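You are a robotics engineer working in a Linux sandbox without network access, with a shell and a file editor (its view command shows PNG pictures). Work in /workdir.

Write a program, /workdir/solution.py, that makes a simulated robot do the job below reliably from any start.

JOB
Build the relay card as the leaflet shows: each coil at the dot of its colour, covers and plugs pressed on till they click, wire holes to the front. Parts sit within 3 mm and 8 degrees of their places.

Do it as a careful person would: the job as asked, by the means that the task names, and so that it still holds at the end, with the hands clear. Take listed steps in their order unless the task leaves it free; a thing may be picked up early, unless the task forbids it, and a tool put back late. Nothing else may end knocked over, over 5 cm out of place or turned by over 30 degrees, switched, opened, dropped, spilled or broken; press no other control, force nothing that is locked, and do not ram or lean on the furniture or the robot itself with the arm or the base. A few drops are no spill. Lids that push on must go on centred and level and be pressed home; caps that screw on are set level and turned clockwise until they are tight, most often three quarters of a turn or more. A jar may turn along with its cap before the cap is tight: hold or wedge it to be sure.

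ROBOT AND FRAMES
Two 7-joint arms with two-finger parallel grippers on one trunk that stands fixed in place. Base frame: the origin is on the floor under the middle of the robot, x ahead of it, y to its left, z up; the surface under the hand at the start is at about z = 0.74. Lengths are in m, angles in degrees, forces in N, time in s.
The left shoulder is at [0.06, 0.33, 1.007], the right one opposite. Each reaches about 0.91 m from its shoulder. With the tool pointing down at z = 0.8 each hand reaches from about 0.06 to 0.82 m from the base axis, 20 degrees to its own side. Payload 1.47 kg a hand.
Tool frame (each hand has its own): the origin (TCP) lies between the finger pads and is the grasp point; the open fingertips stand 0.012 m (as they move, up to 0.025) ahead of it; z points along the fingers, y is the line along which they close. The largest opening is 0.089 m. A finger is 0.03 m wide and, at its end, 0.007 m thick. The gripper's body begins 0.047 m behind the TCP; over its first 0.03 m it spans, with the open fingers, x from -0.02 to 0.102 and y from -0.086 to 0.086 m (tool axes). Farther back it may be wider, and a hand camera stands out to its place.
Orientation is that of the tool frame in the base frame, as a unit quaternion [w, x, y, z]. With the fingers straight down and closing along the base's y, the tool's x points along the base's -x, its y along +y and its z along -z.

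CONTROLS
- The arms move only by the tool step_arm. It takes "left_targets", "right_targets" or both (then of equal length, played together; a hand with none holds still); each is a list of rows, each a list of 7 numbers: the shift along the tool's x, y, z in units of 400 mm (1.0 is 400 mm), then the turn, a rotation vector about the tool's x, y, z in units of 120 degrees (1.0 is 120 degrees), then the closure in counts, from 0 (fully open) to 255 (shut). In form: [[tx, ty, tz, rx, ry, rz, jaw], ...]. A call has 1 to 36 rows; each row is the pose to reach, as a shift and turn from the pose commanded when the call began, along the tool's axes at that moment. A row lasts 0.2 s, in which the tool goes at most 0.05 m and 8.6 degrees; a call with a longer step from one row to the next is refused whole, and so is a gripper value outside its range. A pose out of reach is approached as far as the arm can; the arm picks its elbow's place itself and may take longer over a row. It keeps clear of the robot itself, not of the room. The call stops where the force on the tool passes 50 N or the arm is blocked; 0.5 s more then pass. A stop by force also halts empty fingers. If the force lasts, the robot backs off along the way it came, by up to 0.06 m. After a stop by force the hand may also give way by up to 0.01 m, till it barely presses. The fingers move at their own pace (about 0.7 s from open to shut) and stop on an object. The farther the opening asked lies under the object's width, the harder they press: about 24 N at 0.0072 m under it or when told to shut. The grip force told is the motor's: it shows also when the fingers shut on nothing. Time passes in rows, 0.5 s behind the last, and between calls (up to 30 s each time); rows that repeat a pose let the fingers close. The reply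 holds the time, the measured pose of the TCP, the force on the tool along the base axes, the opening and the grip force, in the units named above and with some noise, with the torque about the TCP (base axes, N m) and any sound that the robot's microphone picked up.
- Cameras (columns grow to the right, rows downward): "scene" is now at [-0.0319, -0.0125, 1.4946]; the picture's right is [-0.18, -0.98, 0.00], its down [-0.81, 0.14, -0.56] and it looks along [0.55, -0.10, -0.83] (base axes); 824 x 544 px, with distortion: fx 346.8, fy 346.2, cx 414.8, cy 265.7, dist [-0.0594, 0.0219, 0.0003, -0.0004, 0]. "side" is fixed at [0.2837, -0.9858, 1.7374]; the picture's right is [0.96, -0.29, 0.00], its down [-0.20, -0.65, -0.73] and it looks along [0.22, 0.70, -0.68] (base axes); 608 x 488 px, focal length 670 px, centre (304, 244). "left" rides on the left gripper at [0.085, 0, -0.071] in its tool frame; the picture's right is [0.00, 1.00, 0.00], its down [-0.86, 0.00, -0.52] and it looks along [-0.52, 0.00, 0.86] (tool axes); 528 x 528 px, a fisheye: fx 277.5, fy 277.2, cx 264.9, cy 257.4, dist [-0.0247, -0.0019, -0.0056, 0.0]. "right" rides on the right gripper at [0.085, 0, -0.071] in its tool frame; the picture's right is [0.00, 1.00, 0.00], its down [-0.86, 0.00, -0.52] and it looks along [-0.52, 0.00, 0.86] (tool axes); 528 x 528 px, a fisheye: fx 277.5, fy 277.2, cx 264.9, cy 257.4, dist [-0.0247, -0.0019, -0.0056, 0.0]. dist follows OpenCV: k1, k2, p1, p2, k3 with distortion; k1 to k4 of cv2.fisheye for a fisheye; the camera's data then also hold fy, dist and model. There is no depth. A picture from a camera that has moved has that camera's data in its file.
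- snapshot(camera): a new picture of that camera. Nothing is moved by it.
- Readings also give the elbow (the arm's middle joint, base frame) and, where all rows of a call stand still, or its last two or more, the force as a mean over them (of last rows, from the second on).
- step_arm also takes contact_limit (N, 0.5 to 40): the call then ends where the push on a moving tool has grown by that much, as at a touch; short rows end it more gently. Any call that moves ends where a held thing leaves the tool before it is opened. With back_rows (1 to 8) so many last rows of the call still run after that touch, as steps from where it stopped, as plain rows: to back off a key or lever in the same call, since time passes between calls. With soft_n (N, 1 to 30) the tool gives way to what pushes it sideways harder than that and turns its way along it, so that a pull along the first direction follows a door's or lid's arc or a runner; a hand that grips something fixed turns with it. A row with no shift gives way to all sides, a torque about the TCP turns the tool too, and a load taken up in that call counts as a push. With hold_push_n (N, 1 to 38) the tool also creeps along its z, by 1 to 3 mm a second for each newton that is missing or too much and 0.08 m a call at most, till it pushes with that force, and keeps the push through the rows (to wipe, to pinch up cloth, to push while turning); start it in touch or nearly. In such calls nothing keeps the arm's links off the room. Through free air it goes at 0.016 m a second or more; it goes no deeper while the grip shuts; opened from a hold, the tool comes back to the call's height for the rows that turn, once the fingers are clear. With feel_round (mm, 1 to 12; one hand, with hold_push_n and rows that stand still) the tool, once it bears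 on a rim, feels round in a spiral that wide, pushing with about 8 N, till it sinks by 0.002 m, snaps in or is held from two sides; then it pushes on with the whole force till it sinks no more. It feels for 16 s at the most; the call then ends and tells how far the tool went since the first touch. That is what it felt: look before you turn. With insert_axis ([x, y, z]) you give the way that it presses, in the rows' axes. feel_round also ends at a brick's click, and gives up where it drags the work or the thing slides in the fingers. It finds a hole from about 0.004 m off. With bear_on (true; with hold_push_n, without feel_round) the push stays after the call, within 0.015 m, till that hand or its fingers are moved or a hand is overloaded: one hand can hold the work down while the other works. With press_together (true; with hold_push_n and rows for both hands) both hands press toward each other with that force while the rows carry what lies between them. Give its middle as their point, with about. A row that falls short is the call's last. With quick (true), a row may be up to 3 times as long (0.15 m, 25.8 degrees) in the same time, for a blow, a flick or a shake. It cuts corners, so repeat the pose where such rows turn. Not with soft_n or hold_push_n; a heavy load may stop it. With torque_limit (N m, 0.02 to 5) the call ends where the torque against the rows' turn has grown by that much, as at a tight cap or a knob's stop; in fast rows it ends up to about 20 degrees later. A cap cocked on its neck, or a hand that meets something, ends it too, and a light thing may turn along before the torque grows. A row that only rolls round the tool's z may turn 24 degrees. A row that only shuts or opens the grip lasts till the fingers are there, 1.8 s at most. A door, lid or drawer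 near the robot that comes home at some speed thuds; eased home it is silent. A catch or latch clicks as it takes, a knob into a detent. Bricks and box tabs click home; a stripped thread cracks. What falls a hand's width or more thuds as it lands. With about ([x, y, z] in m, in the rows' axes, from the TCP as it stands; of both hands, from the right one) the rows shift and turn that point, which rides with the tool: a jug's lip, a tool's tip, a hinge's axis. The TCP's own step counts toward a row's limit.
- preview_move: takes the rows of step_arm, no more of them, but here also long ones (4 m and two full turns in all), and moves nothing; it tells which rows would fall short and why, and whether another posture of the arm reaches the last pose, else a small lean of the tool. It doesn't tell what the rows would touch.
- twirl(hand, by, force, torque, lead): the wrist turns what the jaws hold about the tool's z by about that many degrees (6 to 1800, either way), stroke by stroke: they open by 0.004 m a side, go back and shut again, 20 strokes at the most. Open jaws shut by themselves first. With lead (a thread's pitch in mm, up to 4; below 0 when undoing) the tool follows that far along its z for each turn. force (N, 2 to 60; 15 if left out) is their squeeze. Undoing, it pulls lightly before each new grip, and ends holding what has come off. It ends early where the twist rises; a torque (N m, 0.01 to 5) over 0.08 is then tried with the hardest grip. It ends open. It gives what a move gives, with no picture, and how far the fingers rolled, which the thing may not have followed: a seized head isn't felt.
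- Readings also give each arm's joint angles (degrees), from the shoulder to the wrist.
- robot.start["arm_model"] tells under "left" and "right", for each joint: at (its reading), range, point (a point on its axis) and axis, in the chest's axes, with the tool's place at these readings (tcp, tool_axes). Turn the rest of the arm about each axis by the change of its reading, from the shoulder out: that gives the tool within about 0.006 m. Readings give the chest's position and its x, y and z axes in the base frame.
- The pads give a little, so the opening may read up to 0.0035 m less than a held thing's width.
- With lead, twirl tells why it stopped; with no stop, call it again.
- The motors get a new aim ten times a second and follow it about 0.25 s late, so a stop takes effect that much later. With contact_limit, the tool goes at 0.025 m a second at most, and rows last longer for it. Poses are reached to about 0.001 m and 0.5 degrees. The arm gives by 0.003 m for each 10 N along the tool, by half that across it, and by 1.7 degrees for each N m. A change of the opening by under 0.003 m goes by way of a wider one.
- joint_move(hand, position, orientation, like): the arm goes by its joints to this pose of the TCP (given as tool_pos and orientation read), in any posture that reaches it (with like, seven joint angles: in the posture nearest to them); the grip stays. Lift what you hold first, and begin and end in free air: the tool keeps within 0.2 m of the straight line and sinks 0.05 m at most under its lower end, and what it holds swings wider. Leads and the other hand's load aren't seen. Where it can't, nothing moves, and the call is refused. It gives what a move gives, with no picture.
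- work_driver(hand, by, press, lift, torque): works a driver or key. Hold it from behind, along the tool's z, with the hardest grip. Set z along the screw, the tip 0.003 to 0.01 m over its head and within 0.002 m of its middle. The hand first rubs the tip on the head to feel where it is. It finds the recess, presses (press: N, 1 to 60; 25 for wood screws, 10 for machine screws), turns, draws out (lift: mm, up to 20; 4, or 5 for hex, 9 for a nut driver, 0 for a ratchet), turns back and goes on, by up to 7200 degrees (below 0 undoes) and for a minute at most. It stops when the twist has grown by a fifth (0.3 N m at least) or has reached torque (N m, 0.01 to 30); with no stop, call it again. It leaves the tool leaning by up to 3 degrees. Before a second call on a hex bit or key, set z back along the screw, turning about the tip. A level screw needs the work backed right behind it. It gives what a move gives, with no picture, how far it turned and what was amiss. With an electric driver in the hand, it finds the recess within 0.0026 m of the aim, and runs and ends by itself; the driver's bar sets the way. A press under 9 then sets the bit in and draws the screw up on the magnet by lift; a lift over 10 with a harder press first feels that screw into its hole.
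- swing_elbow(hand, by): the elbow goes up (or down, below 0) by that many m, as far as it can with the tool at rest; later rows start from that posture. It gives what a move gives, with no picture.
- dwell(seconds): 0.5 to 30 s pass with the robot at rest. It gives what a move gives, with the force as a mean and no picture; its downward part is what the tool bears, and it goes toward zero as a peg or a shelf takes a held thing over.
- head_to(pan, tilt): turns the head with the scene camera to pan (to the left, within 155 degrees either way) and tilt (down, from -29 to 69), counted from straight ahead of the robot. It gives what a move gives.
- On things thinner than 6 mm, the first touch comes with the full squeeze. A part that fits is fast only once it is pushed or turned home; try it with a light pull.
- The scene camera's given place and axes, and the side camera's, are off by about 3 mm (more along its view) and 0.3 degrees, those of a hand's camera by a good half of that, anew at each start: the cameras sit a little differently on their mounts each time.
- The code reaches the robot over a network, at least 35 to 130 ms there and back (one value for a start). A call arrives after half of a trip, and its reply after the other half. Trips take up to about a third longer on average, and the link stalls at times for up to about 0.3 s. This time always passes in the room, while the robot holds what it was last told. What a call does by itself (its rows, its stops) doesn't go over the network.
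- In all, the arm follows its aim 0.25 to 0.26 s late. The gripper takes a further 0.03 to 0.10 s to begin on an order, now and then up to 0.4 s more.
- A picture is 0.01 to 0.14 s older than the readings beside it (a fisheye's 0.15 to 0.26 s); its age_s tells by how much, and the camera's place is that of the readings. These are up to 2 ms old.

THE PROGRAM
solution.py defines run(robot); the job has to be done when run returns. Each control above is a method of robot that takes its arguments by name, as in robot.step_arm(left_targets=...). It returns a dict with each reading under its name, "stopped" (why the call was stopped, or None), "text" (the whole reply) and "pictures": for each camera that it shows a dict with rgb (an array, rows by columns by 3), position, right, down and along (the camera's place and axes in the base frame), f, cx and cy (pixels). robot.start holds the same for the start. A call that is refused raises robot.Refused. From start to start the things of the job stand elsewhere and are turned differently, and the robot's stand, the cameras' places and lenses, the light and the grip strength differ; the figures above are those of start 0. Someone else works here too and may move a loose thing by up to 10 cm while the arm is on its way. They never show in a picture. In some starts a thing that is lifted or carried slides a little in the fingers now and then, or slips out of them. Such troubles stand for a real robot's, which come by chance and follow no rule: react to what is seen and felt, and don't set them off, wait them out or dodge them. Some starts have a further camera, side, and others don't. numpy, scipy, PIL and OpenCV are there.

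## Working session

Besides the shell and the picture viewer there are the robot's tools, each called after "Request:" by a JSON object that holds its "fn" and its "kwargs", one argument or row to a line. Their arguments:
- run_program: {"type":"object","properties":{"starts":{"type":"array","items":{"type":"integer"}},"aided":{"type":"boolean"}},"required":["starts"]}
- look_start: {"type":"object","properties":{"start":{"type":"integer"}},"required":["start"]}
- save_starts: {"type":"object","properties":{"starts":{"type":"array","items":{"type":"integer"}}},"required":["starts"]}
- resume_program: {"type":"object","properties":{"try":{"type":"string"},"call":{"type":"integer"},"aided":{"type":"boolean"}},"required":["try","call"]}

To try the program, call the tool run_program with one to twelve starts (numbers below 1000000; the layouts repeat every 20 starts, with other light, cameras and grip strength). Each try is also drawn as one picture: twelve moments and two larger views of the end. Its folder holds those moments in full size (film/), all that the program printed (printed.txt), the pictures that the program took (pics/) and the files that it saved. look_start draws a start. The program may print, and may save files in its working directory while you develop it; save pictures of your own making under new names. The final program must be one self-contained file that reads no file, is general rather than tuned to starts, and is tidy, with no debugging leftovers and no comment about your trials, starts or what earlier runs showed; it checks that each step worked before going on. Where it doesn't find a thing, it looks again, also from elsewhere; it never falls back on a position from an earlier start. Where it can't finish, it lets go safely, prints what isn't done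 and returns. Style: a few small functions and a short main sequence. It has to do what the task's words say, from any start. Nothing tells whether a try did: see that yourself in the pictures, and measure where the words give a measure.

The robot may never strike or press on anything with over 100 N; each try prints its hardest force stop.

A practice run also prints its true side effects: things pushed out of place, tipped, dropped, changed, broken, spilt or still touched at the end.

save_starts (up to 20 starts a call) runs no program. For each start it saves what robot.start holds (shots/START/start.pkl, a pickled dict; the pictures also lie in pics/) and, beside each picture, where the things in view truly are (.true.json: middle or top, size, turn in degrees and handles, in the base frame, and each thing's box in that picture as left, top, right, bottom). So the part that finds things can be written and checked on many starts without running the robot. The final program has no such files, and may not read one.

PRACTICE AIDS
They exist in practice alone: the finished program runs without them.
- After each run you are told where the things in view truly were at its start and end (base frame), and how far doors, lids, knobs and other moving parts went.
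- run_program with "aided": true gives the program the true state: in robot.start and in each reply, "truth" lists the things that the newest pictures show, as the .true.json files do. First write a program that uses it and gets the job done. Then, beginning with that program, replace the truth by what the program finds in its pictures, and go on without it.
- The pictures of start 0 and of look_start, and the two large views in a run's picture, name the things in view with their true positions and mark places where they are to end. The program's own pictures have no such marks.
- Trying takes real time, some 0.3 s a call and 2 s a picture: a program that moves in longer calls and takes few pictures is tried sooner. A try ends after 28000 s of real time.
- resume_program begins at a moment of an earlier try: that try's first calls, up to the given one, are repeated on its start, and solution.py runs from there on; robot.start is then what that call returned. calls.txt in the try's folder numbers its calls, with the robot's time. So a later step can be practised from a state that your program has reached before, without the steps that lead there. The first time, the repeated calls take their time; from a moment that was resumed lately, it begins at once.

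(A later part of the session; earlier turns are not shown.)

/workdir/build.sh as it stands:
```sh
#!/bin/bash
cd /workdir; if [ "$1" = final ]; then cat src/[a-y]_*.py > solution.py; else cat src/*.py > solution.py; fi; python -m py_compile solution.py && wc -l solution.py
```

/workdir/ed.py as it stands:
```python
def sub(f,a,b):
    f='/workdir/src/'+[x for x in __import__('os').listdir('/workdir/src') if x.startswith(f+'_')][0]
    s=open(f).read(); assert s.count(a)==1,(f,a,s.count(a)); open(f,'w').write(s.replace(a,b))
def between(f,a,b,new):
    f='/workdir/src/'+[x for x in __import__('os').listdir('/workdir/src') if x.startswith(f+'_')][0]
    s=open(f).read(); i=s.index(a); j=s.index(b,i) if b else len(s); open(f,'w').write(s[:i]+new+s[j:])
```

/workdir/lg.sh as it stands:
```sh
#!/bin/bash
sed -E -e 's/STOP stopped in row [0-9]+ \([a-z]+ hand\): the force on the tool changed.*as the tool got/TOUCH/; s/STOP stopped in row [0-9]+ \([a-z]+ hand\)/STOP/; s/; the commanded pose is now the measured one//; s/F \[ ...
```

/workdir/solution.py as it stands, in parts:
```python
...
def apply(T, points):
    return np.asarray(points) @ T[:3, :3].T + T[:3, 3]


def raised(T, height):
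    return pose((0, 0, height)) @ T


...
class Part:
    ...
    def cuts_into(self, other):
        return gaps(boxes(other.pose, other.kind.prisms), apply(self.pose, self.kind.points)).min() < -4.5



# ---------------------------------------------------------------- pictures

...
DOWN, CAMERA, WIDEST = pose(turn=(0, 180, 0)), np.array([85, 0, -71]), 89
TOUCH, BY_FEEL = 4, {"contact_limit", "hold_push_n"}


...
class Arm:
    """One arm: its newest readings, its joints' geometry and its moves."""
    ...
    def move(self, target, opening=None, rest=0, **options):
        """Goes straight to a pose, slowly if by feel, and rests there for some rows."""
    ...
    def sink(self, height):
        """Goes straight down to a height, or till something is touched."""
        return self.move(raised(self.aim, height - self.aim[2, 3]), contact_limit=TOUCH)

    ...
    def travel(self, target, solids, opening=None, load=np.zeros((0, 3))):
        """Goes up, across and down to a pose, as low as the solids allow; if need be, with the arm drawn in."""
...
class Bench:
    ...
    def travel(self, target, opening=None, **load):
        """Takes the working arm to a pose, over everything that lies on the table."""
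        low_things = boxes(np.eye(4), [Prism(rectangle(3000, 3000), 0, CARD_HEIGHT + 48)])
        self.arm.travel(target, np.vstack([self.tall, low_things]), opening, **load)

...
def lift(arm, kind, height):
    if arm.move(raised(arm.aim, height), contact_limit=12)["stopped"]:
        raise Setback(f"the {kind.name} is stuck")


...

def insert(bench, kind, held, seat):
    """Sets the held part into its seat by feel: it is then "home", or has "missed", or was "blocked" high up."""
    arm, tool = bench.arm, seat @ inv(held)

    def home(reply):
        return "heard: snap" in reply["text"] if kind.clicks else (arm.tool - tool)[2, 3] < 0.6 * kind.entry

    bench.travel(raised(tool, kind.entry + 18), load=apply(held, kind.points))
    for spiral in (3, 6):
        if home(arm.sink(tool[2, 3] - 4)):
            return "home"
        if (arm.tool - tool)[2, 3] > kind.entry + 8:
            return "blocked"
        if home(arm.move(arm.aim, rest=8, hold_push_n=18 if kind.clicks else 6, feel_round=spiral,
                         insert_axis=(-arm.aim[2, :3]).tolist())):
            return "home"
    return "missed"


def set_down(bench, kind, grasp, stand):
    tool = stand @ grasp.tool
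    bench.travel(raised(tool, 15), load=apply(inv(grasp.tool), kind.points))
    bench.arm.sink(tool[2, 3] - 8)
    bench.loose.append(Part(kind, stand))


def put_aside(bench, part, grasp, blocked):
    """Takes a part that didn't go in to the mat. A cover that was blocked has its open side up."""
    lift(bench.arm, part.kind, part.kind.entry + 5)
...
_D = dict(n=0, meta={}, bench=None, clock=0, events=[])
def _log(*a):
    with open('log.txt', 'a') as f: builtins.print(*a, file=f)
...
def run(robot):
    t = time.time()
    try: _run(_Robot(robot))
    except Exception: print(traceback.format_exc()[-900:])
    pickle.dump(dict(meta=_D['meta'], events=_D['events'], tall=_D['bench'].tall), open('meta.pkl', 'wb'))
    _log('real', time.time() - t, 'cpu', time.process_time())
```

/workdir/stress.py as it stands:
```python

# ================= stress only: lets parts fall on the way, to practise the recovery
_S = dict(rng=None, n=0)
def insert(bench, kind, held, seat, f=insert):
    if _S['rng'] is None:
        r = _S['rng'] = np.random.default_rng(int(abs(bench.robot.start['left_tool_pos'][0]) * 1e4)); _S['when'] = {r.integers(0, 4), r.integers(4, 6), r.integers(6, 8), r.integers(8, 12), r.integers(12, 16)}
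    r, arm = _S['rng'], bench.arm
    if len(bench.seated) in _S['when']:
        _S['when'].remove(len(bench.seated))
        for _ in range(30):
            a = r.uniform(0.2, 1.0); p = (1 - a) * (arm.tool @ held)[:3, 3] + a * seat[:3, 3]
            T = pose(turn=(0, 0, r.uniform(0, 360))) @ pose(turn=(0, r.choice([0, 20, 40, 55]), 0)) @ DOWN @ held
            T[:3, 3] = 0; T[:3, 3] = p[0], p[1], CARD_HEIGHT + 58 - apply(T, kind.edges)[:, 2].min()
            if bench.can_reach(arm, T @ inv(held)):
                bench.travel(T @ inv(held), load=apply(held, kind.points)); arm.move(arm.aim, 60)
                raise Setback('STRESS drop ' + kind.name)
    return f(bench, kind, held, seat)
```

```bash
cd /workdir && for r in runs/00[89]_* runs/01[01]_*; do r=${r#runs/}; [ -f runs/$r/log.txt ] && ./lg.sh $r | grep -B9 "^PRINT Setback: stopped.*left the tool" | grep -E "pick|w0\.[0-9] g1|cont.: 12" | cut -c1-90 | sed "s/^/$r /"; done
```

```text
009_start39  269 588s l s (-56.9 268.1 47.2|149.5 -0.1 0) w13.8 g21 {'cont': 12} 
009_start39 > pick -> (0.6 0 -30.0|180.0 -0.1 0) cpu0.4
009_start39  271 592s l j (-14.8 96.4 87.4|174.5 37.7 0) F [-1. -1.8 0.4] w0.0 g18 J[62, 22, -25, 122,
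009_start39  272 593s l s (-12.6 99.3 87.8|174.9 37.7 0) w0.0 g17 
009_start39  529 1212s r s (-17.6 -48.0 52.3|-166.9 -15.0 0) w14.0 g21 {'cont': 12} 
009_start39 > pick -> (-6.8 0 -32.1|0.0 15.0 0) cpu0.4
009_start39  532 1218s r j (-72.9 -79.1 127.2|-64.0 -9.1 -0.4) w0.0 g17 J[22, -1, 0, 134, -12, 48, -86
009_start39  533 1218s r s (-72.7 -78.4 127.9|-64.1 -8.8 -0.3) w0.0 g17 
010_start40  257 474s l s (128.1 277.2 37.5|17.9 -0.1 0) F [ 0.7 -1.7 -0.7] w13.8 g28 {'cont': 12} 
010_start40 > pick -> (0.2 0 -28.5|0.0 0.1 0) cpu0.5
010_start47  616 1149s l s (-133.9 9.1 51.0|178.3 0 0.2) w18.2 g25 {'cont': 12} 
010_start47 > pick -> (-0.3 0 -36.2|0 0.1 0) cpu0.4
010_start48  408 775s r s (-126.5 -42.3 52.0|123.5 -0.1 0.1) w18.0 g28 {'cont': 12} 
010_start48 > pick -> (0.6 0 -35.4|0 0.2 0) cpu0.4
010_start48  571 1140s r s (-97.4 -103.4 46.7|0.2 0 0.2) w17.9 g28 {'cont': 12} 
010_start48 > pick -> (-17.3 0 -22.4|0 89.9 0) cpu0.5
011_start63  209 362s l s (-174.1 28.3 45.6|55.4 0.1 0.2) w14.4 g27 {'cont': 12} 
011_start63 > pick -> (0.5 0 -28.3|0 -0.2 0) cpu0.4
011_start64  549 966s r s (-148.5 -226.1 53.2|139.0 0.1 0.2) w17.8 g28 {'cont': 12} 
011_start64 > pick -> (0.2 0 -36.5|0 -0.1 0) cpu0.4
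011_start65  187 341s l s (-152.0 247.9 46.8|-152.8 -0.2 0.2) w13.7 g22 {'cont': 12} 
011_start65 > pick -> (-0.5 0 -28.5|0 0.1 0) cpu0.4
011_start65  189 346s l j (-18.4 130.8 98.3|49.1 0 0.3) w0.0 g18 J[26, 9, 2, 127, -1, 45, -102] d47 ST
011_start65  190 346s l s (-18.5 131.2 98.4|49.2 0 0.3) w0.0 g19 
011_start65  256 452s l s (-107.7 324.3 42.1|-73.8 -14.9 0) w0.0 g18 {'cont': 12} 
011_start65 > pick -> (-1.9 0 -35.4|-90.0 0 -15.1) cpu0.4
011_start65  257 452s l s (-107.2 324.2 43.0|-74.0 -15.1 0.2) w0.0 g18 STOP: the held thing left the t
011_start65  258 453s l s (-108.0 324.3 42.1|-73.8 -15.0 -0.1) w0.0 g18 
011_start65  632 1128s r s (-130.2 -159.2 55.5|-1.1 -0.2 -0.1) w18.2 g22 {'cont': 12} 
011_start65 > pick -> (0.0 0 -37.8|0.0 0.2 0) cpu0.3
011_start65  634 1130s r j (-91.6 -100.4 103.8|0.2 0 0.1) F [-0.4 4.2 0.2] w0.0 g18 J[28, -4, 3, 142, 
011_start65  635 1131s r s (-92.4 -107.8 104.1|-0.4 0 0.1) w0.0 g18 
011_start65  716 1298s l s (-101.5 9.5 53.4|0.1 45.0 0.1) F [-0.1 1.1 -0.7] w18.0 g22 {'cont': 12} 
011_start65 > pick -> (-1.3 0 -41.7|180.0 -45.0 0) cpu0.5
011_start65  718 1302s l j (-113.8 124.6 152.6|81.8 21.3 0) w0.0 g18 J[27, -15, 0, 146, 29, 45, -91] d
011_start65  719 1302s l s (-113.9 124.4 152.3|81.7 21.3 0.1) w0.0 g18 
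011_start69  208 383s l s (-128.3 340.5 36.4|-25.3 0 -0.1) w14.2 g20 {'cont': 12} 
011_start69 > pick -> (0.2 0 -28.7|0 0 0.0) cpu0.4
011_start69  210 388s l j (-57.2 266.7 110.3|-129.0 0.3 -0.1) w0.2 g17 J[15, -8, -2, 144, -1, 43, 64] 
011_start69  211 388s l s (-58.1 268.3 109.9|-128.7 0.4 -0.2) w0.2 g17 
011_start69  311 577s l s (-115.5 322.2 37.3|-20.3 0 0.2) w13.9 g21 {'cont': 12} 
011_start69 > pick -> (4.8 0 -29.1|0 -0.2 0) cpu0.4
011_start69  313 581s l j (-41.7 230.0 109.0|-149.5 -0.1 -0.3) F [-1.2 -1.9 0.4] w0.0 g16 J[18, -3, -1
011_start69  314 582s l s (-42.0 232.0 108.7|-149.2 0 -0.3) w0.0 g17 
```

```bash
cd /workdir && cat > e3.py <<'E'
from ed import *
between('f','def insert(','def set_down','''def insert(bench, kind, held, seat):
    """Sets the held part into its seat by feel: it is then "home", or has "missed", or was "blocked" high up."""
    arm, tool = bench.arm, seat @ inv(held)

    def height():
        return (arm.tool - tool)[2, 3]

    def home(reply):
        return "heard: snap" in reply["text"] if kind.clicks else height() < 0.6 * kind.entry

    bench.travel(raised(tool, kind.entry + 18), load=apply(held, kind.points))
    for spiral in (3, 6):
        if home(arm.sink(tool[2, 3] - 4)):
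            return "home"
        touch = height()
        if touch > kind.entry + 8:
            return "blocked"
        if home(arm.move(arm.aim, rest=8, hold_push_n=18 if kind.clicks else 6, feel_round=spiral,
                         insert_axis=(-arm.aim[2, :3]).tolist())):
            return "home"
        if height() > touch - 1.5:
            is_fast = arm.move(raised(tool, touch + 7), contact_limit=LIGHT_PULL)["stopped"]
            if is_fast and touch < 2:
                return "home"
    return "missed"


''')
sub('f','contact_limit=12)["stopped"]:','contact_limit=LIGHT_PULL)["stopped"]:')
sub('c','''TOUCH, BY_FEEL = 4, {"contact_limit", "hold_push_n"}
''','''TOUCH, LIGHT_PULL = 4, 12  # newtons
BY_FEEL = {"contact_limit", "hold_push_n"}
''')
sub('z','''    _log('real', time.time() - t, 'cpu', time.process_time())''','''    import resource; _log('real', int(time.time() - t), 'cpu', int(time.process_time()), 'rss', resource.getrusage(0).ru_maxrss // 1024)''')
sub('a','''.min() < -4.5



''','''.min() < -4.5


''')
E
python e3.py && cat >> stress.py <<'E'
def _deaf(s, control, target, f=Arm.command, **k):
    r = f(s, control, target, **k); n = len(_D['bench'].seated)
    if 'heard: snap' in r['text'] and n in (9, 13) and n not in _S.setdefault('deaf', []):
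        _S['deaf'].append(n); _log('STRESS deaf'); r['text'] = r['text'].replace('heard: snap', '')
    return r
Arm.command = _deaf
E
./build.sh && cat stress.py >> solution.py && python -m py_compile solution.py; (nohup bash -c 'while true; do echo $(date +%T) $(free -m | awk "/Mem/{print \$3, \$7}"); sleep 20; done' > mem.log 2>&1 &)
```

```text
1303 solution.py
```

Request:
{"fn": "run_program", "kwargs": {
  "starts": [82,86,90,91,93,94,96,97],
  "aided": true
}}

```text
start 82: the program ran to its end; ended at 4578 s after 2194 calls; force stops 0; side effects: relay plug on the floor; picture: runs/012_start82/film.png
truly, at the start (base frame, m): white coil middle [0.495, 0.23, 0.758], turned -90.0 degrees; relay armature middle [0.299, 0.161, 0.755], turned 81.0 degrees; purple coil middle [0.495, 0.285, 0.758], turned -90.0 degrees; relay armature middle [0.351, -0.029, 0.755], turned 12.0 degrees; purple coil middle [0.44, 0.23, 0.758], turned -90.0 degrees; relay armature middle [0.248, -0.116, 0.752], turned 52.0 degrees; white coil middle [0.44, 0.285, 0.758], turned -90.0 degrees; relay armature middle [0.231, -0.054, 0.746], turned -163.0 degrees; clear relay cover middle [0.501, -0.166, 0.77], turned -49.0 degrees; green terminal plug middle [0.31, -0.03, 0.761], turned -90.0 degrees; clear relay cover middle [0.49, -0.23, 0.77], turned -90.0 degrees; green terminal plug middle [0.31, -0.08, 0.761], turned -90.0 degrees; clear relay cover middle [0.41, -0.16, 0.77], turned -90.0 degrees; green terminal plug middle [0.31, -0.13, 0.761], turned -90.0 degrees; clear relay cover middle [0.424, -0.225, 0.77], turned 176.0 degrees; green terminal plug middle [0.31, -0.18, 0.761], turned -90.0 degrees
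truly, at the end (base frame, m): white coil middle [0.358, 0.19, 0.777], turned 108.0 degrees; relay armature middle [0.399, 0.077, 0.795], turned -70.0 degrees; purple coil middle [0.376, 0.133, 0.777], turned -73.0 degrees; relay armature middle [0.365, 0.191, 0.795], turned -68.0 degrees; purple coil middle [0.393, 0.075, 0.777], turned -73.0 degrees; relay armature middle [0.416, 0.02, 0.795], turned -74.0 degrees; white coil middle [0.41, 0.018, 0.777], turned 107.0 degrees; relay armature middle [0.382, 0.135, 0.795], turned -72.0 degrees; clear relay cover middle [0.363, 0.192, 0.785], turned -73.0 degrees; green terminal plug middle [0.627, -0.761, 0.007], turned -79.0 degrees; clear relay cover middle [0.38, 0.134, 0.785], turned 107.0 degrees; green terminal plug middle [0.388, 0.063, 0.814], turned -90.0 degrees; clear relay cover middle [0.415, 0.019, 0.785], turned 107.0 degrees; green terminal plug middle [0.403, 0.048, 0.767], turned -70.0 degrees; clear relay cover middle [0.398, 0.077, 0.785], turned -73.0 degrees; green terminal plug middle [0.439, 0.144, 0.756], turned -26.0 degrees
105 Setback: STRESS drop white coil.
286 Setback: STRESS drop armature.
376 Setback: STRESS drop armature.
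578 Setback: STRESS drop cover.
740 Setback: no cover is in sight.
815 Setback: no cover is in sight.
942 Setback: stopped (left hand): the held thing left the tool; the commanded pose is now the measured one.
1073 Setback: stopped (left hand): the held thing left the tool; the commanded pose is now the measured one.
1120 Setback: the cover is no longer where it was.
1206 Setback: stopped (left hand): the held thing left the tool; the commanded pose is now the measured one.
1374 Setback: STRESS drop plug.
1530 Setback: something is in the way to the plug.
1635 Setback: the left arm fell short.
1736 Setback: stopped (right hand): the held thing left the tool; the commanded pose is now the measured one.
1812 Setback: the right arm fell short.
1881 Setback: the plug is no longer where it was.
1970 Setback: the plug is no longer where it was.
2062 Setback: the right arm fell short.
2192 Setback: the right arm fell short.
2194 Not done (relays counted from the left): plug 2, plug 3, plug 4

start 86: the program ran to its end; ended at 863 s after 513 calls; force stops 0; side effects: none; picture: runs/012_start86/film.png
truly, at the start (base frame, m): white coil middle [0.595, 0.23, 0.758], turned -90.0 degrees; relay armature middle [0.644, 0.241, 0.754], turned 130.0 degrees; purple coil middle [0.595, 0.285, 0.758], turned -90.0 degrees; relay armature middle [0.522, 0.359, 0.746], turned -35.0 degrees; purple coil middle [0.54, 0.23, 0.758], turned -90.0 degrees; relay armature middle [0.463, 0.266, 0.755], turned 0.0 degrees; white coil middle [0.54, 0.285, 0.758], turned -90.0 degrees; relay armature middle [0.452, 0.218, 0.76], turned 163.0 degrees; clear relay cover middle [0.59, -0.16, 0.77], turned -90.0 degrees; green terminal plug middle [0.393, -0.038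, 0.761], turned -40.0 degrees; clear relay cover middle [0.573, -0.22, 0.77], turned 101.0 degrees; green terminal plug middle [0.41, -0.08, 0.761], turned -90.0 degrees; clear relay cover middle [0.51, -0.16, 0.77], turned -90.0 degrees; green terminal plug middle [0.41, -0.13, 0.761], turned -90.0 degrees; clear relay cover middle [0.51, -0.23, 0.77], turned -90.0 degrees; green terminal plug middle [0.41, -0.18, 0.761], turned -90.0 degrees
truly, at the end (base frame, m): white coil middle [0.554, -0.06, 0.769], turned -89.0 degrees; relay armature middle [0.645, 0.241, 0.754], turned 130.0 degrees; purple coil middle [0.554, 0.0, 0.769], turned -90.0 degrees; relay armature middle [0.56, 0.06, 0.787], turned -90.0 degrees; purple coil middle [0.554, 0.06, 0.769], turned 91.0 degrees; relay armature middle [0.56, 0.12, 0.787], turned -90.0 degrees; white coil middle [0.554, 0.12, 0.769], turned 91.0 degrees; relay armature middle [0.561, 0.0, 0.787], turned -90.0 degrees; clear relay cover middle [0.59, -0.16, 0.77], turned -90.0 degrees; green terminal plug middle [0.393, -0.038, 0.761], turned -40.0 degrees; clear relay cover middle [0.573, -0.22, 0.77], turned 101.0 degrees; green terminal plug middle [0.41, -0.08, 0.761], turned -90.0 degrees; clear relay cover middle [0.51, -0.16, 0.77], turned -90.0 degrees; green terminal plug middle [0.41, -0.13, 0.761], turned -90.0 degrees; clear relay cover middle [0.51, -0.23, 0.77], turned -90.0 degrees; green terminal plug middle [0.41, -0.18, 0.761], turned -90.0 degrees
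104 Setback: STRESS drop white coil.
269 Setback: STRESS drop armature.
357 Setback: stopped (left hand): the held thing left the tool; the commanded pose is now the measured one.
444 Setback: the armature is no longer where it was.
445 Setback: the armature is no longer where it was.
464 Setback: the armature is no longer where it was.
471 Setback: the armature is no longer where it was.
478 Setback: the armature is no longer where it was.
485 Setback: the armature is no longer where it was.
498 Setback: the armature is no longer where it was.
511 Setback: the armature is no longer where it was.
513 Not done (relays counted from the left): armature 4, cover 1, cover 2, cover 3, cover 4, plug 1, plug 2, plug 3, plug 4

start 90: the program ran to its end; ended at 2035 s after 1068 calls; force stops 0; side effects: none; picture: runs/012_start90/film.png
truly, at the start (base frame, m): white coil middle [0.595, 0.18, 0.758], turned -90.0 degrees; relay armature middle [0.639, 0.142, 0.755], turned -12.0 degrees; purple coil middle [0.61, 0.246, 0.758], turned 21.0 degrees; relay armature middle [0.568, 0.315, 0.746], turned 99.0 degrees; purple coil middle [0.54, 0.18, 0.758], turned -90.0 degrees; relay armature middle [0.445, 0.222, 0.762], turned 4.0 degrees; white coil middle [0.551, 0.252, 0.758], turned 106.0 degrees; relay armature middle [0.414, -0.039, 0.755], turned -29.0 degrees; clear relay cover middle [0.59, -0.21, 0.77], turned -90.0 degrees; green terminal plug middle [0.41, -0.08, 0.761], turned -90.0 degrees; clear relay cover middle [0.59, -0.28, 0.77], turned -90.0 degrees; green terminal plug middle [0.41, -0.13, 0.761], turned -90.0 degrees; clear relay cover middle [0.51, -0.21, 0.77], turned -90.0 degrees; green terminal plug middle [0.41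, -0.18, 0.761], turned -90.0 degrees; clear relay cover middle [0.51, -0.28, 0.77], turned -90.0 degrees; green terminal plug middle [0.41, -0.23, 0.761], turned -90.0 degrees
truly, at the end (base frame, m): white coil middle [0.554, -0.11, 0.769], turned 90.0 degrees; relay armature middle [0.56, -0.051, 0.787], turned -90.0 degrees; purple coil middle [0.554, 0.01, 0.769], turned -90.0 degrees; relay armature middle [0.56, 0.07, 0.787], turned -90.0 degrees; purple coil middle [0.554, -0.05, 0.769], turned -91.0 degrees; relay armature middle [0.489, 0.034, 0.761], turned -46.0 degrees; white coil middle [0.554, 0.07, 0.769], turned -90.0 degrees; relay armature middle [0.56, 0.009, 0.787], turned -90.0 degrees; clear relay cover middle [0.59, -0.21, 0.77], turned -90.0 degrees; green terminal plug middle [0.41, -0.08, 0.761], turned -90.0 degrees; clear relay cover middle [0.59, -0.28, 0.77], turned -90.0 degrees; green terminal plug middle [0.41, -0.13, 0.761], turned -90.0 degrees; clear relay cover middle [0.51, -0.21, 0.77], turned -90.0 degrees; green terminal plug middle [0.41, -0.18, 0.761], turned -90.0 degrees; clear relay cover middle [0.51, -0.28, 0.77], turned -90.0 degrees; green terminal plug middle [0.41, -0.23, 0.761], turned -90.0 degrees
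193 Setback: STRESS drop white coil.
326 Setback: STRESS drop armature.
421 Setback: stopped in row 2 (right hand): the held thing left the tool; the commanded pose is now the measured one.
534 Setback: STRESS drop armature.
609 Setback: no armature is in sight.
678 Setback: no armature is in sight.
765 Setback: no armature is in sight.
834 Setback: no armature is in sight.
903 Setback: no armature is in sight.
984 Setback: no armature is in sight.
1066 Setback: no armature is in sight.
1068 Not done (relays counted from the left): armature 4, cover 1, cover 2, cover 3, cover 4, plug 1, plug 2, plug 3, plug 4

start 91: the program ran to its end; ended at 6561 s after 3250 calls; force stops 0; side effects: none; picture: runs/012_start91/film.png
truly, at the start (base frame, m): white coil middle [0.595, 0.18, 0.758], turned -90.0 degrees; relay armature middle [0.344, -0.082, 0.752], turned -62.0 degrees; purple coil middle [0.595, 0.235, 0.758], turned -90.0 degrees; relay armature middle [0.387, 0.028, 0.755], turned 57.0 degrees; purple coil middle [0.54, 0.18, 0.758], turned -90.0 degrees; relay armature middle [0.549, 0.333, 0.746], turned 101.0 degrees; white coil middle [0.527, 0.251, 0.758], turned 124.0 degrees; relay armature middle [0.451, 0.206, 0.755], turned -79.0 degrees; clear relay cover middle [0.59, -0.21, 0.77], turned -90.0 degrees; green terminal plug middle [0.41, -0.08, 0.761], turned -90.0 degrees; clear relay cover middle [0.59, -0.28, 0.77], turned -90.0 degrees; green terminal plug middle [0.41, -0.13, 0.761], turned -90.0 degrees; clear relay cover middle [0.51, -0.21, 0.77], turned -90.0 degrees; green terminal plug middle [0.41, -0.18, 0.761], turned -90.0 degrees; clear relay cover middle [0.521, -0.267, 0.77], turned -69.0 degrees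; green terminal plug middle [0.41, -0.23, 0.761], turned -90.0 degrees
truly, at the end (base frame, m): white coil middle [0.554, -0.107, 0.771], turned 90.0 degrees; relay armature middle [0.56, -0.107, 0.788], turned -91.0 degrees; purple coil middle [0.554, -0.047, 0.773], turned -90.0 degrees; relay armature middle [0.56, 0.012, 0.792], turned -90.0 degrees; purple coil middle [0.554, 0.013, 0.774], turned -90.0 degrees; relay armature middle [0.56, 0.072, 0.794], turned -87.0 degrees; white coil middle [0.554, 0.073, 0.776], turned 90.0 degrees; relay armature middle [0.56, -0.048, 0.79], turned -89.0 degrees; clear relay cover middle [0.559, 0.013, 0.782], turned 90.0 degrees; green terminal plug middle [0.5, 0.013, 0.77], turned -90.0 degrees; clear relay cover middle [0.559, 0.073, 0.784], turned -90.0 degrees; green terminal plug middle [0.5, 0.074, 0.772], turned -90.0 degrees; clear relay cover middle [0.559, -0.107, 0.778], turned -90.0 degrees; green terminal plug middle [0.499, -0.107, 0.766], turned -89.0 degrees; clear relay cover middle [0.559, -0.047, 0.78], turned 90.0 degrees; green terminal plug middle [0.5, -0.047, 0.768], turned -90.0 degrees
124 Setback: the white coil isn't in its seat.
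224 Setback: STRESS drop purple coil.
343 Setback: the purple coil isn't in its seat.
572 Setback: no purple coil is in sight.
787 Setback: the purple coil isn't in its seat.
893 Setback: the white coil isn't in its seat.
987 Setback: the white coil isn't in its seat.
1053 Setback: the white coil isn't in its seat.
1119 Setback: the white coil isn't in its seat.
1336 Setback: no white coil is in sight.
1491 Setback: STRESS drop armature.
1606 Setback: STRESS drop armature.
1858 Setback: STRESS drop cover.
2164 Setback: STRESS drop plug.
2401 Setback: the plug isn't in its seat.
2613 Setback: the plug isn't in its seat.
2820 Setback: the plug isn't in its seat.
3020 Setback: the plug isn't in its seat.
3250 The card is built.

start 93: the program ran to its end; ended at 777 s after 410 calls; force stops 0; side effects: none; picture: runs/012_start93/film.png
truly, at the start (base frame, m): white coil middle [0.495, 0.18, 0.758], turned -90.0 degrees; relay armature middle [0.555, 0.243, 0.751], turned -19.0 degrees; purple coil middle [0.495, 0.235, 0.758], turned -90.0 degrees; relay armature middle [0.348, 0.024, 0.755], turned -163.0 degrees; purple coil middle [0.44, 0.18, 0.758], turned -90.0 degrees; relay armature middle [0.527, 0.299, 0.746], turned 104.0 degrees; white coil middle [0.425, 0.22, 0.758], turned -14.0 degrees; relay armature middle [0.269, -0.01, 0.755], turned -54.0 degrees; clear relay cover middle [0.49, -0.21, 0.77], turned -90.0 degrees; green terminal plug middle [0.31, -0.08, 0.761], turned -90.0 degrees; clear relay cover middle [0.49, -0.28, 0.77], turned -90.0 degrees; green terminal plug middle [0.31, -0.13, 0.761], turned -90.0 degrees; clear relay cover middle [0.41, -0.21, 0.77], turned -90.0 degrees; green terminal plug middle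 [0.329, -0.199, 0.761], turned 175.0 degrees; clear relay cover middle [0.41, -0.28, 0.77], turned -90.0 degrees; green terminal plug middle [0.31, -0.23, 0.761], turned -90.0 degrees
truly, at the end (base frame, m): white coil middle [0.454, 0.07, 0.769], turned -90.0 degrees; relay armature middle [0.555, 0.243, 0.751], turned -18.0 degrees; purple coil middle [0.454, -0.05, 0.769], turned -90.0 degrees; relay armature middle [0.46, 0.071, 0.787], turned -90.0 degrees; purple coil middle [0.454, 0.01, 0.769], turned 90.0 degrees; relay armature middle [0.574, 0.2, 0.749], turned 138.0 degrees; white coil middle [0.454, -0.11, 0.769], turned -90.0 degrees; relay armature middle [0.461, 0.01, 0.787], turned -89.0 degrees; clear relay cover middle [0.49, -0.21, 0.77], turned -90.0 degrees; green terminal plug middle [0.31, -0.08, 0.761], turned -90.0 degrees; clear relay cover middle [0.49, -0.28, 0.77], turned -90.0 degrees; green terminal plug middle [0.31, -0.13, 0.761], turned -90.0 degrees; clear relay cover middle [0.41, -0.21, 0.77], turned -90.0 degrees; green terminal plug middle [0.329, -0.199, 0.761], turned 175.0 degrees; clear relay cover middle [0.41, -0.28, 0.77], turned -90.0 degrees; green terminal plug middle [0.31, -0.23, 0.761], turned -90.0 degrees
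151 Setback: STRESS drop purple coil.
340 Setback: STRESS drop armature.
401 Setback: the armature is no longer where it was.
402 Setback: the armature is no longer where it was.
403 Setback: the armature is no longer where it was.
404 Setback: the armature is no longer where it was.
405 Setback: the armature is no longer where it was.
406 Setback: the armature is no longer where it was.
407 Setback: the armature is no longer where it was.
408 Setback: the armature is no longer where it was.
410 Not done (relays counted from the left): armature 3, armature 4, cover 1, cover 2, cover 3, cover 4, plug 1, plug 2, plug 3, plug 4

start 94: the program ran to its end; ended at 2913 s after 1466 calls; force stops 0; side effects: relay pcb is still touched; relay cover is still touched; picture: runs/012_start94/film.png
truly, at the start (base frame, m): white coil middle [0.495, 0.18, 0.758], turned -90.0 degrees; relay armature middle [0.549, 0.039, 0.752], turned -176.0 degrees; purple coil middle [0.495, 0.235, 0.758], turned -90.0 degrees; relay armature middle [0.256, 0.061, 0.754], turned -139.0 degrees; purple coil middle [0.44, 0.18, 0.758], turned -90.0 degrees; relay armature middle [0.23, 0.259, 0.746], turned 108.0 degrees; white coil middle [0.44, 0.235, 0.758], turned -90.0 degrees; relay armature middle [0.314, 0.311, 0.746], turned -147.0 degrees; clear relay cover middle [0.49, -0.21, 0.77], turned -90.0 degrees; green terminal plug middle [0.31, -0.08, 0.761], turned -90.0 degrees; clear relay cover middle [0.49, -0.28, 0.77], turned -90.0 degrees; green terminal plug middle [0.31, -0.13, 0.761], turned -90.0 degrees; clear relay cover middle [0.41, -0.21, 0.77], turned -90.0 degrees; green terminal plug middle [0.31, -0.18, 0.761], turned -90.0 degrees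; clear relay cover middle [0.416, -0.29, 0.77], turned 44.0 degrees; green terminal plug middle [0.31, -0.23, 0.761], turned -90.0 degrees
truly, at the end (base frame, m): white coil middle [0.262, 0.042, 0.77], turned -102.0 degrees; relay armature middle [0.46, 0.01, 0.755], turned -94.0 degrees; purple coil middle [0.453, 0.01, 0.771], turned -90.0 degrees; relay armature middle [0.228, -0.135, 0.784], turned -102.0 degrees; purple coil middle [0.249, -0.016, 0.769], turned -102.0 degrees; relay armature middle [0.267, 0.04, 0.788], turned -97.0 degrees; white coil middle [0.224, -0.134, 0.767], turned -102.0 degrees; relay armature middle [0.254, -0.019, 0.787], turned -96.0 degrees; clear relay cover middle [0.365, -0.189, 0.77], turned -90.0 degrees; green terminal plug middle [0.298, -0.081, 0.758], turned -90.0 degrees; clear relay cover middle [0.254, -0.017, 0.777], turned 78.0 degrees; green terminal plug middle [0.31, -0.13, 0.761], turned -90.0 degrees; clear relay cover middle [0.266, 0.041, 0.778], turned 77.0 degrees; green terminal plug middle [0.31, -0.18, 0.761], turned -90.0 degrees; clear relay cover middle [0.17, 0.001, 0.762], turned 83.0 degrees; green terminal plug middle [0.31, -0.23, 0.761], turned -90.0 degrees
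134 Setback: STRESS drop purple coil.
265 Setback: STRESS drop armature.
360 Setback: STRESS drop armature.
527 Setback: stopped (right hand): the held thing left the tool; the commanded pose is now the measured one.
706 Setback: STRESS drop cover.
870 Setback: the cover is no longer where it was.
1070 Setback: the armature isn't in its seat.
1182 Setback: no purple coil is in sight.
1251 Setback: no purple coil is in sight.
1326 Setback: no purple coil is in sight.
1395 Setback: no purple coil is in sight.
1464 Setback: no purple coil is in sight.
1466 Not done (relays counted from the left): purple coil 3, white coil 4, armature 2, armature 3, armature 4, cover 2, cover 3, cover 4, plug 1, plug 2, plug 3, plug 4

start 96: the program ran to its end; ended at 1787 s after 889 calls; force stops 0; side effects: none; picture: runs/012_start96/film.png
truly, at the start (base frame, m): white coil middle [0.601, 0.214, 0.758], turned -149.0 degrees; relay armature middle [0.343, 0.085, 0.746], turned -1.0 degrees; purple coil middle [0.595, 0.285, 0.758], turned -90.0 degrees; relay armature middle [0.678, 0.298, 0.746], turned -50.0 degrees; purple coil middle [0.54, 0.23, 0.758], turned -90.0 degrees; relay armature middle [0.392, 0.35, 0.746], turned 123.0 degrees; white coil middle [0.54, 0.285, 0.758], turned -90.0 degrees; relay armature middle [0.372, 0.202, 0.755], turned -14.0 degrees; clear relay cover middle [0.59, -0.16, 0.77], turned -90.0 degrees; green terminal plug middle [0.423, -0.011, 0.761], turned -58.0 degrees; clear relay cover middle [0.597, -0.241, 0.77], turned 106.0 degrees; green terminal plug middle [0.41, -0.08, 0.761], turned -90.0 degrees; clear relay cover middle [0.51, -0.16, 0.77], turned -90.0 degrees; green terminal plug middle [0.41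, -0.13, 0.761], turned -90.0 degrees; clear relay cover middle [0.519, -0.238, 0.77], turned 11.0 degrees; green terminal plug middle [0.41, -0.18, 0.761], turned -90.0 degrees
truly, at the end (base frame, m): white coil middle [0.554, 0.12, 0.769], turned 90.0 degrees; relay armature middle [0.56, 0.06, 0.787], turned -90.0 degrees; purple coil middle [0.554, 0.06, 0.769], turned -90.0 degrees; relay armature middle [0.561, -0.059, 0.787], turned -91.0 degrees; purple coil middle [0.554, 0.0, 0.769], turned 90.0 degrees; relay armature middle [0.561, 0.12, 0.787], turned -91.0 degrees; white coil middle [0.554, -0.06, 0.769], turned 89.0 degrees; relay armature middle [0.561, 0.0, 0.787], turned -90.0 degrees; clear relay cover middle [0.559, 0.0, 0.777], turned 90.0 degrees; green terminal plug middle [0.423, -0.011, 0.761], turned -58.0 degrees; clear relay cover middle [0.66, -0.172, 0.761], turned 2.0 degrees; green terminal plug middle [0.41, -0.08, 0.761], turned -90.0 degrees; clear relay cover middle [0.559, 0.12, 0.777], turned -90.0 degrees; green terminal plug middle [0.41, -0.13, 0.761], turned -90.0 degrees; clear relay cover middle [0.559, 0.06, 0.777], turned -90.0 degrees; green terminal plug middle [0.41, -0.18, 0.761], turned -90.0 degrees
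162 Setback: STRESS drop purple coil.
339 Setback: STRESS drop armature.
518 Setback: STRESS drop armature.
847 Setback: STRESS drop cover.
874 Setback: the cover is no longer where it was.
881 Setback: the cover is no longer where it was.
882 Setback: the cover is no longer where it was.
883 Setback: the cover is no longer where it was.
884 Setback: the cover is no longer where it was.
885 Setback: the cover is no longer where it was.
886 Setback: the cover is no longer where it was.
889 Not done (relays counted from the left): cover 4, plug 1, plug 2, plug 3, plug 4

start 97: the program ran to its end; ended at 3529 s after 1691 calls; force stops 0; side effects: none; picture: runs/012_start97/film.png
truly, at the start (base frame, m): white coil middle [0.495, 0.23, 0.758], turned -90.0 degrees; relay armature middle [0.28, 0.317, 0.755], turned 103.0 degrees; purple coil middle [0.495, 0.285, 0.758], turned -90.0 degrees; relay armature middle [0.286, 0.05, 0.755], turned 130.0 degrees; purple coil middle [0.44, 0.23, 0.758], turned -90.0 degrees; relay armature middle [0.233, 0.112, 0.746], turned -123.0 degrees; white coil middle [0.44, 0.285, 0.758], turned -90.0 degrees; relay armature middle [0.387, 0.338, 0.752], turned -98.0 degrees; clear relay cover middle [0.49, -0.16, 0.77], turned -90.0 degrees; green terminal plug middle [0.31, -0.03, 0.761], turned -90.0 degrees; clear relay cover middle [0.477, -0.242, 0.77], turned -111.0 degrees; green terminal plug middle [0.31, -0.08, 0.761], turned -90.0 degrees; clear relay cover middle [0.418, -0.174, 0.77], turned 8.0 degrees; green terminal plug middle [0.306, -0.145, 0.761], turned 145.0 degrees; clear relay cover middle [0.41, -0.23, 0.77], turned -90.0 degrees; green terminal plug middle [0.31, -0.18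, 0.761], turned -90.0 degrees
truly, at the end (base frame, m): white coil middle [0.454, -0.06, 0.769], turned -89.0 degrees; relay armature middle [0.461, 0.06, 0.787], turned -90.0 degrees; purple coil middle [0.454, 0.06, 0.769], turned -90.0 degrees; relay armature middle [0.41, 0.144, 0.758], turned 161.0 degrees; purple coil middle [0.454, 0.0, 0.769], turned 91.0 degrees; relay armature middle [0.461, 0.12, 0.787], turned -90.0 degrees; white coil middle [0.455, 0.12, 0.769], turned 90.0 degrees; relay armature middle [0.461, 0.0, 0.787], turned -90.0 degrees; clear relay cover middle [0.474, -0.135, 0.77], turned -90.0 degrees; green terminal plug middle [0.31, -0.03, 0.761], turned -90.0 degrees; clear relay cover middle [0.477, -0.242, 0.77], turned -111.0 degrees; green terminal plug middle [0.31, -0.08, 0.761], turned -90.0 degrees; clear relay cover middle [0.418, -0.174, 0.77], turned 8.0 degrees; green terminal plug middle [0.306, -0.145, 0.761], turned 145.0 degrees; clear relay cover middle [0.41, -0.23, 0.77], turned -90.0 degrees; green terminal plug middle [0.31, -0.18, 0.761], turned -90.0 degrees
133 Setback: STRESS drop purple coil.
222 Setback: the purple coil is no longer where it was.
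311 Setback: the purple coil is no longer where it was.
400 Setback: the purple coil is no longer where it was.
495 Setback: the purple coil is no longer where it was.
684 Setback: STRESS drop armature.
781 Setback: stopped in row 1 (left hand): the held thing left the tool; the commanded pose is now the measured one.
897 Setback: stopped (left hand): the held thing left the tool; the commanded pose is now the measured one.
1033 Setback: STRESS drop armature.
1163 Setback: no armature is in sight.
1245 Setback: no armature is in sight.
1320 Setback: no armature is in sight.
1395 Setback: no armature is in sight.
1464 Setback: no armature is in sight.
1545 Setback: no armature is in sight.
1614 Setback: no armature is in sight.
1689 Setback: no armature is in sight.
1691 Not done (relays counted from the left): armature 4, cover 1, cover 2, cover 3, cover 4, plug 1, plug 2, plug 3, plug 4
```

```bash
cd /workdir; pkill -f "free -m"; sort -k2 -n mem.log | tail -1; for s in 82 86 90 91 93 94 96 97; do tail -1 runs/012_start$s/log.txt; done; ./lg.sh 012_start86 | awk '/^== 4[0-9][0-9] /,0' | grep -v " j " | cut -c1-220 | head -70
```

```text
21:58:22 1675 2309
real 8261 cpu 2386 rss 271
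real 1982 cpu 428 rss 250
real 4242 cpu 1127 rss 253
real 11512 cpu 3024 rss 285
real 1631 cpu 333 rss 252
real 7599 cpu 1564 rss 320
real 3689 cpu 900 rss 394
real 6560 cpu 2027 rss 258
== 412 fill armature(14.3 -30.0 28.5|0 0 0.0)1.00
> plan_move -> [armature(-89.6 194.9 1.3|-107.4 -1.0 -26.8)1.05 left G[4.3 (0 0 30.5|0.0 0 0) w13.8 o20] (14.3 -30.0 28.5|0 0 0.0) True] cpu0.3
 414 740s l s (-128.4 158.3 81.0|135.2 0.1 0) w0.0 g23 
 415 snap left
 417 744s l s (-50.7 236.5 80.8|135.2 0.1 0) w0.0 g22 
 418 snap left
> update [v415 v418] [armature(-89.4 195.1 1.3|-107.4 -0.9 -29.1)1.08] n 16 cpu4.6
> plan_move -> [armature(-89.4 195.1 1.3|-107.4 -0.9 -29.1)1.08 left G[6.3 (5.0 0 30.5|0.0 0 0) w13.8 o20] (14.3 -30.0 28.5|0 0 0.0) True] cpu0.6
 419 750s l s (-50.9 236.5 84.0|135.2 0 0.1) w0.0 g23 
 422 756s l s (-65.0 183.4 71.9|-107.3 -0.6 -29.0) w20.0 g0 
 423 snap left
> shows [v423] armature (-89.0 195.1 1.8|-108.3 1.3 -28.0) 1.03 0.33 True
 424 758s l s (-65.7 181.8 50.9|-108.4 1.0 -27.9) w20.0 g0 {'cont': 4} 
 425 760s l s (-77.4 185.6 28.4|-108.4 0.9 -28.0) w20.0 g0 {'cont': 4} 
 426 snap left
> shows [v426] armature (-89.1 194.9 1.7|-107.9 0.1 -28.3) 0.93 0.21 True
 427 762s l s (-77.3 185.5 28.4|-108.4 1.4 -28.3) w14.0 g28 
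 428 764s l s (-77.4 185.4 48.2|-108.4 1.4 -28.1) F [-1.5 -0.5 -0.2] w14.0 g28 {'cont': 12} 
> pick -> (-4.6 0 -30.4|0 -1.4 0) cpu0.4
 429 765s l s (-77.9 185.8 88.8|-108.4 1.4 -28.3) w14.0 g28 
 432 772s l s (19.4 -30.3 84.3|0.3 1.4 0.2) w14.0 g28 
 433 snap left
 434 774s l s (19.9 -30.8 58.1|0.3 1.4 0.2) w14.0 g28 {'cont': 4} TOUCH
> sink over -0.6
> insert -> home cpu0.2
 435 776s l s (19.9 -30.8 58.1|-0.3 1.4 0.2) w20.0 g0 
 436 777s l s (20.3 -30.0 83.0|-0.3 1.4 0.2) w20.0 g0 
 437 778s l s (20.0 -29.9 104.5|-0.3 1.4 0.2) w20.0 g0 
 438 snap left
> shows [v438] armature (14.0 90.3 28.0|-0.3 0 0) 1.09 0.57 True
> shows [v438] armature (15.2 31.6 26.0|0.2 0 0) 1.16 0.53 True
 440 780s l s (19.2 -24.8 81.0|0.2 0 0.1) w0.0 g22 
 441 snap left
 443 783s l s (19.3 84.3 81.2|0.1 0 0.1) w0.0 g22 
 444 snap left
> shows [v441 v444] armature (14.1 31.0 27.9|-0.6 0 0) 1.11 0.47 True
> shows [v441 v444] armature (14.8 -29.6 27.5|-0.6 0 0) 0.91 0.31 True
> shows [v441 v444] white coil (13.9 -89.5 6.4|0.7 0 0) 0.78 0.60 True
> fill -> None cpu6.9
== 444 fill armature(14.3 -90.0 28.5|0 0 0.0)1.00
> plan_move -> [armature(106.3 215.2 -7.8|-135.3 -15.1 -13.4)0.94 left G[12.8 (10.4 0 32.3|180.0 -45.0 0) w13.8 o26] (-135.0 10.0 -3.0|180.0 0 0.0) False] cpu0.3
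PRINT Setback: the armature is no longer where it was.
 445 snap left
> shows [v445] armature (15.1 90.9 26.5|-0.1 0 0) 0.80 0.10 True
> shows [v445] armature (14.8 30.4 26.7|-0.7 0 0) 1.10 0.45 True
> shows [v445] armature (14.7 -29.5 27.5|-0.1 0 0) 1.08 0.51 True
> shows [v445] white coil (14.2 -90.2 5.9|0.1 0 0) 0.72 0.35 True
== 445 fill armature(14.3 -90.0 28.5|0 0 0.0)1.00
> plan_move -> [armature(106.3 215.2 -7.8|-135.3 -15.1 -13.4)0.94 left G[12.8 (10.4 0 32.3|180.0 -45.0 0) w13.8 o26] (-135.0 10.0 -3.0|180.0 0 0.0) False] cpu0.5
PRINT Setback: the armature is no longer where it was.
 446 snap left
> shows [v446] armature (15.8 91.0 25.5|0.2 0 0) 0.78 0.10 True
 448 791s l s (49.9 47.9 80.6|-134.9 -0.1 0.1) w0.0 g22 
 449 snap left
 451 796s l s (-28.4 124.8 80.9|-134.9 -0.1 0.1) w0.0 g23 
 452 snap left
> shows [v449 v452] armature (13.6 90.4 27.7|-0.5 0 0) 1.13 0.52 True
> shows [v449 v452] armature (13.8 30.0 27.1|-0.2 0 0) 0.47 0.13 True
 454 800s l s (-27.8 4.7 81.2|-134.9 -0.1 0.1) w0.0 g22 
 455 snap left
 457 802s l s (50.1 -72.2 81.0|-134.9 -0.1 0.1) w0.0 g22 
 458 snap left
> shows [v455 v458] armature (15.0 -29.6 29.7|0.4 0 0) 1.08 0.53 True
 460 805s l s (49.1 -132.2 80.7|-134.9 -0.1 0.1) w0.0 g23 
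 461 snap left
 463 808s l s (-28.0 -54.6 81.0|-134.9 -0.1 0.1) w0.0 g22 
 464 snap left
> shows [v461 v464] white coil (14.4 -89.5 7.4|0.7 0 0) 0.61 0.52 True
== 464 fill armature(14.3 -90.0 28.5|0 0 0.0)1.00
> plan_move -> [armature(106.3 215.2 -7.8|-135.3 -15.1 -13.4)0.94 left G[12.8 (10.4 0 32.3|180.0 -45.0 0) w13.8 o26] (-135.0 10.0 -3.0|180.0 0 0.0) False] cpu0.5
```

```bash
cd /workdir && ./lg.sh 012_start91 | grep -E "^== |^> (shows|insert|calibrate)|PRINT|sink over|STRESS" | cut -c1-160 | head -60; ./lg.sh 012_start91 | grep -A14 "STRESS deaf" | cut -c1-200 | head -40
```

```text
> calibrate -> [[ 1.23 0.9 1.5 -0.05 -0.01 0.03 0.02 0.93 -0.23] (-5.5 -1.9 0.8|-0.2 0 0.0)] cpu0.6
> calibrate -> [[ 0.27 -2.51 4.6 -0.28 0.12 0.11 0.23 0.76 -0.21] (0.9 0.9 -1.8|0.1 0 0.0)] cpu0.5
== 82 fill white coil(14.0 90.0 8.0|0.0 0 0.0)1.00
> shows [v91] white coil (-14.1 270.2 -0.5|35.1 0 0) 0.78 0.77 True
> shows [v94] white coil (-14.2 270.3 -0.7|34.4 0 0) 0.40 0.45 True
> sink over 22.6
> insert -> home cpu0.2
> shows [v106] white coil (12.3 88.8 11.6|-0.3 0 0) 0.63 0.62 True
> shows [v109 v112] white coil (12.8 88.9 10.4|-1.7 0 0.0) 0.93 0.66 True
PRINT Setback: the white coil isn't in its seat.
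== 149 fill white coil(14.0 90.0 8.0|0.0 0 0.0)1.00
> shows [v170] white coil (12.8 88.9 10.5|-180.0 0 0) 0.17 0.36 True
> sink over 21.6
> insert -> home cpu0.2
> shows [v193 v196] white coil (12.9 89.1 10.4|-0.2 0 0) 0.89 0.63 True
> shows [v199 v202] white coil (13.4 89.4 10.0|0.4 0 0) 1.06 0.84 True
== 202 fill purple coil(14.0 30.0 8.0|0.0 0 0.0)1.00
> shows [v211] purple coil (-1.3 199.3 -1.5|-179.6 0 0) 0.98 0.79 True
> shows [v214] purple coil (-1.3 199.3 -1.4|-179.4 0 0) 0.94 0.64 True
PRINT Setback: STRESS drop purple coil.
> shows [v225] white coil (13.1 89.5 13.3|1.0 0 0.0) 0.92 0.62 True
> shows [v228 v231] white coil (13.0 89.5 10.7|-1.2 0 0) 0.93 0.73 True
> shows [v234 v237] white coil (13.5 89.8 10.0|0.1 0 0) 1.03 0.85 True
== 261 fill purple coil(14.0 30.0 8.0|0.0 0 0.0)1.00
> shows [v270] purple coil (5.6 50.8 7.4|156.7 8.1 18.3) 0.59 0.48 True
> shows [v273] purple coil (5.7 50.7 7.0|156.9 8.3 18.0) 0.14 0.17 True
> sink over 5.8
> shows [v292] purple coil (-114.2 7.6 -0.6|-0.3 0 0) 1.14 0.92 True
> shows [v295] purple coil (-114.2 7.7 -0.6|0.1 0 0) 1.22 0.89 True
> sink over 22.4
> insert -> home cpu0.2
> shows [v307] white coil (12.5 88.3 12.0|0.3 0 0) 0.94 0.85 True
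> shows [v310 v313] white coil (13.0 88.6 10.4|-0.3 0.8 -6.5) 0.73 0.27 True
> shows [v316 v319] white coil (13.3 89.2 10.4|0.9 0 0) 1.00 0.83 True
> shows [v322 v325] white coil (12.9 89.0 10.3|-0.3 0 0) 0.77 0.69 True
> shows [v334 v337] purple coil (13.5 28.6 10.4|0.3 0 0) 1.14 0.85 True
> shows [v340 v343] purple coil (13.2 28.7 10.1|0.3 0 0) 0.81 0.56 True
PRINT Setback: the purple coil isn't in its seat.
== 400 fill white coil(14.0 90.0 8.0|0.0 0 0.0)1.00
> shows [v411] white coil (13.5 88.9 10.0|0.8 0 0.0) 0.74 0.76 True
> shows [v414] white coil (13.5 89.1 10.1|0.5 0 0) 0.33 0.41 True
> sink over 2.2
> insert -> home cpu0.2
> shows [v425] white coil (12.8 89.7 12.2|0.6 0 0) 0.74 0.71 True
> shows [v428 v431] white coil (14.5 89.3 9.7|0.5 0 0) 1.01 0.80 True
== 431 fill purple coil(14.0 30.0 8.0|0.0 0 0.0)1.00
> shows [v440] purple coil (13.7 29.1 10.5|0.4 0 0) 1.13 0.78 True
> shows [v443] purple coil (13.8 29.2 10.4|0.5 0 0.0) 1.07 0.70 True
> sink over 2.0
> insert -> home cpu0.2
> shows [v454] white coil (12.5 88.0 12.1|0.7 0 0) 0.96 0.81 True
> shows [v457 v460] white coil (13.6 89.1 9.6|-0.1 0 0) 1.01 0.83 True
> shows [v457 v460] purple coil (13.7 29.3 10.0|-0.3 0 0) 1.05 0.75 True
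== 460 fill purple coil(14.0 -30.0 8.0|0.0 0 0.0)1.00
> shows [v469] purple coil (53.8 254.3 -0.8|0.6 0 0.0) 0.99 0.84 True
> shows [v472] purple coil (53.9 254.2 -0.7|0.6 0 0.0) 0.98 0.75 True
> sink over 2.1
> insert -> home cpu0.2
> shows [v483] white coil (13.6 88.5 10.7|-1.5 0 0.0) 0.72 0.58 True
> shows [v486 v489] white coil (13.6 88.9 10.0|0.1 0 0) 1.01 0.83 True
STRESS deaf
 1937 snap right
 1938 3859s r s (16.0 30.2 47.8|-0.1 -0.1 0) F [ 0.7 1.2 -0.3] w34.9 g28 {'cont': 4} TOUCH
> sink over -0.4
 1939 3872s r s (16.9 30.3 46.5|-1.1 -0.3 -0.3) F [ 0.4 -1.7 7.8] w34.9 g28 {'hold': 18, 'feel': 6} STOP: it sank and bears again, or is held from two sides the right tool went since the first touch: 
 1940 3873s r s (18.3 30.5 55.5|-0.6 -0.2 -0.2) w34.9 g28 {'cont': 12} 
> insert -> missed cpu0.3
 1941 3876s r s (18.5 30.6 86.2|-0.2 -0.2 0.1) F [-0.5 -0.2 1.1] w34.9 g28 {'cont': 12} 
 1942 3877s r s (19.6 30.8 112.9|-0.2 -0.2 0.1) w34.9 g28 
 1943 3878s r j (-75.0 -170.1 112.1|-0.2 -0.1 0) w34.9 g28 J[18, 1, 1, 134, 0, 45, -160] d1 
 1944 3880s r s (-75.0 -170.2 57.8|-0.2 -0.1 0) w34.9 g27 
 1945 snap right
 1946 3882s r s (-74.7 -169.7 39.6|-0.2 -0.1 -0.1) w34.9 g27 {'cont': 4} TOUCH
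> sink over 1.6
> set_down -> None cpu0.2
--
STRESS deaf
 2244 snap left
 2245 4548s l s (-44.5 30.3 38.4|0 -0.5 -0.3) w18.0 g28 {'cont': 4} TOUCH
> sink over 1.7
 2246 4556s l s (-45.7 30.4 38.2|0.3 -2.6 -1.0) F [-1. 0.3 8.2] w18.0 g28 {'hold': 18, 'feel': 6} STOP: it sank and bears again, or is held from two sides the left tool went since the first touch: [-0
 2247 4557s l s (-42.6 29.8 41.6|-0.1 0.3 0.2) F [-3.2 0.8 -1.6] w18.0 g28 {'cont': 12} 
> insert -> missed cpu0.4
 2248 4558s l s (-40.3 30.6 58.2|0 0.5 -0.1) F [-1.9 -0.6 -3. ] w18.0 g28 {'cont': 12} 
 2249 4559s l s (-40.4 30.2 87.4|-0.1 0.5 0) F [ 1.2 -0.8 -4.4] w18.0 g28 
 2250 4560s l j (-135.8 10.3 88.3|0.1 -1.7 -0.1) w18.0 g27 J[44, 12, 1, 125, -2, 42, -134] d1 heard: pop
 2251 4562s l s (-134.8 9.9 47.8|0.1 -1.6 -0.1) w18.0 g28 
 2252 snap left
 2253 4564s l s (-134.2 9.6 34.2|0.2 -1.6 -0.1) w18.0 g28 {'cont': 4} TOUCH
> sink over 5.2
> set_down -> None cpu0.2
```

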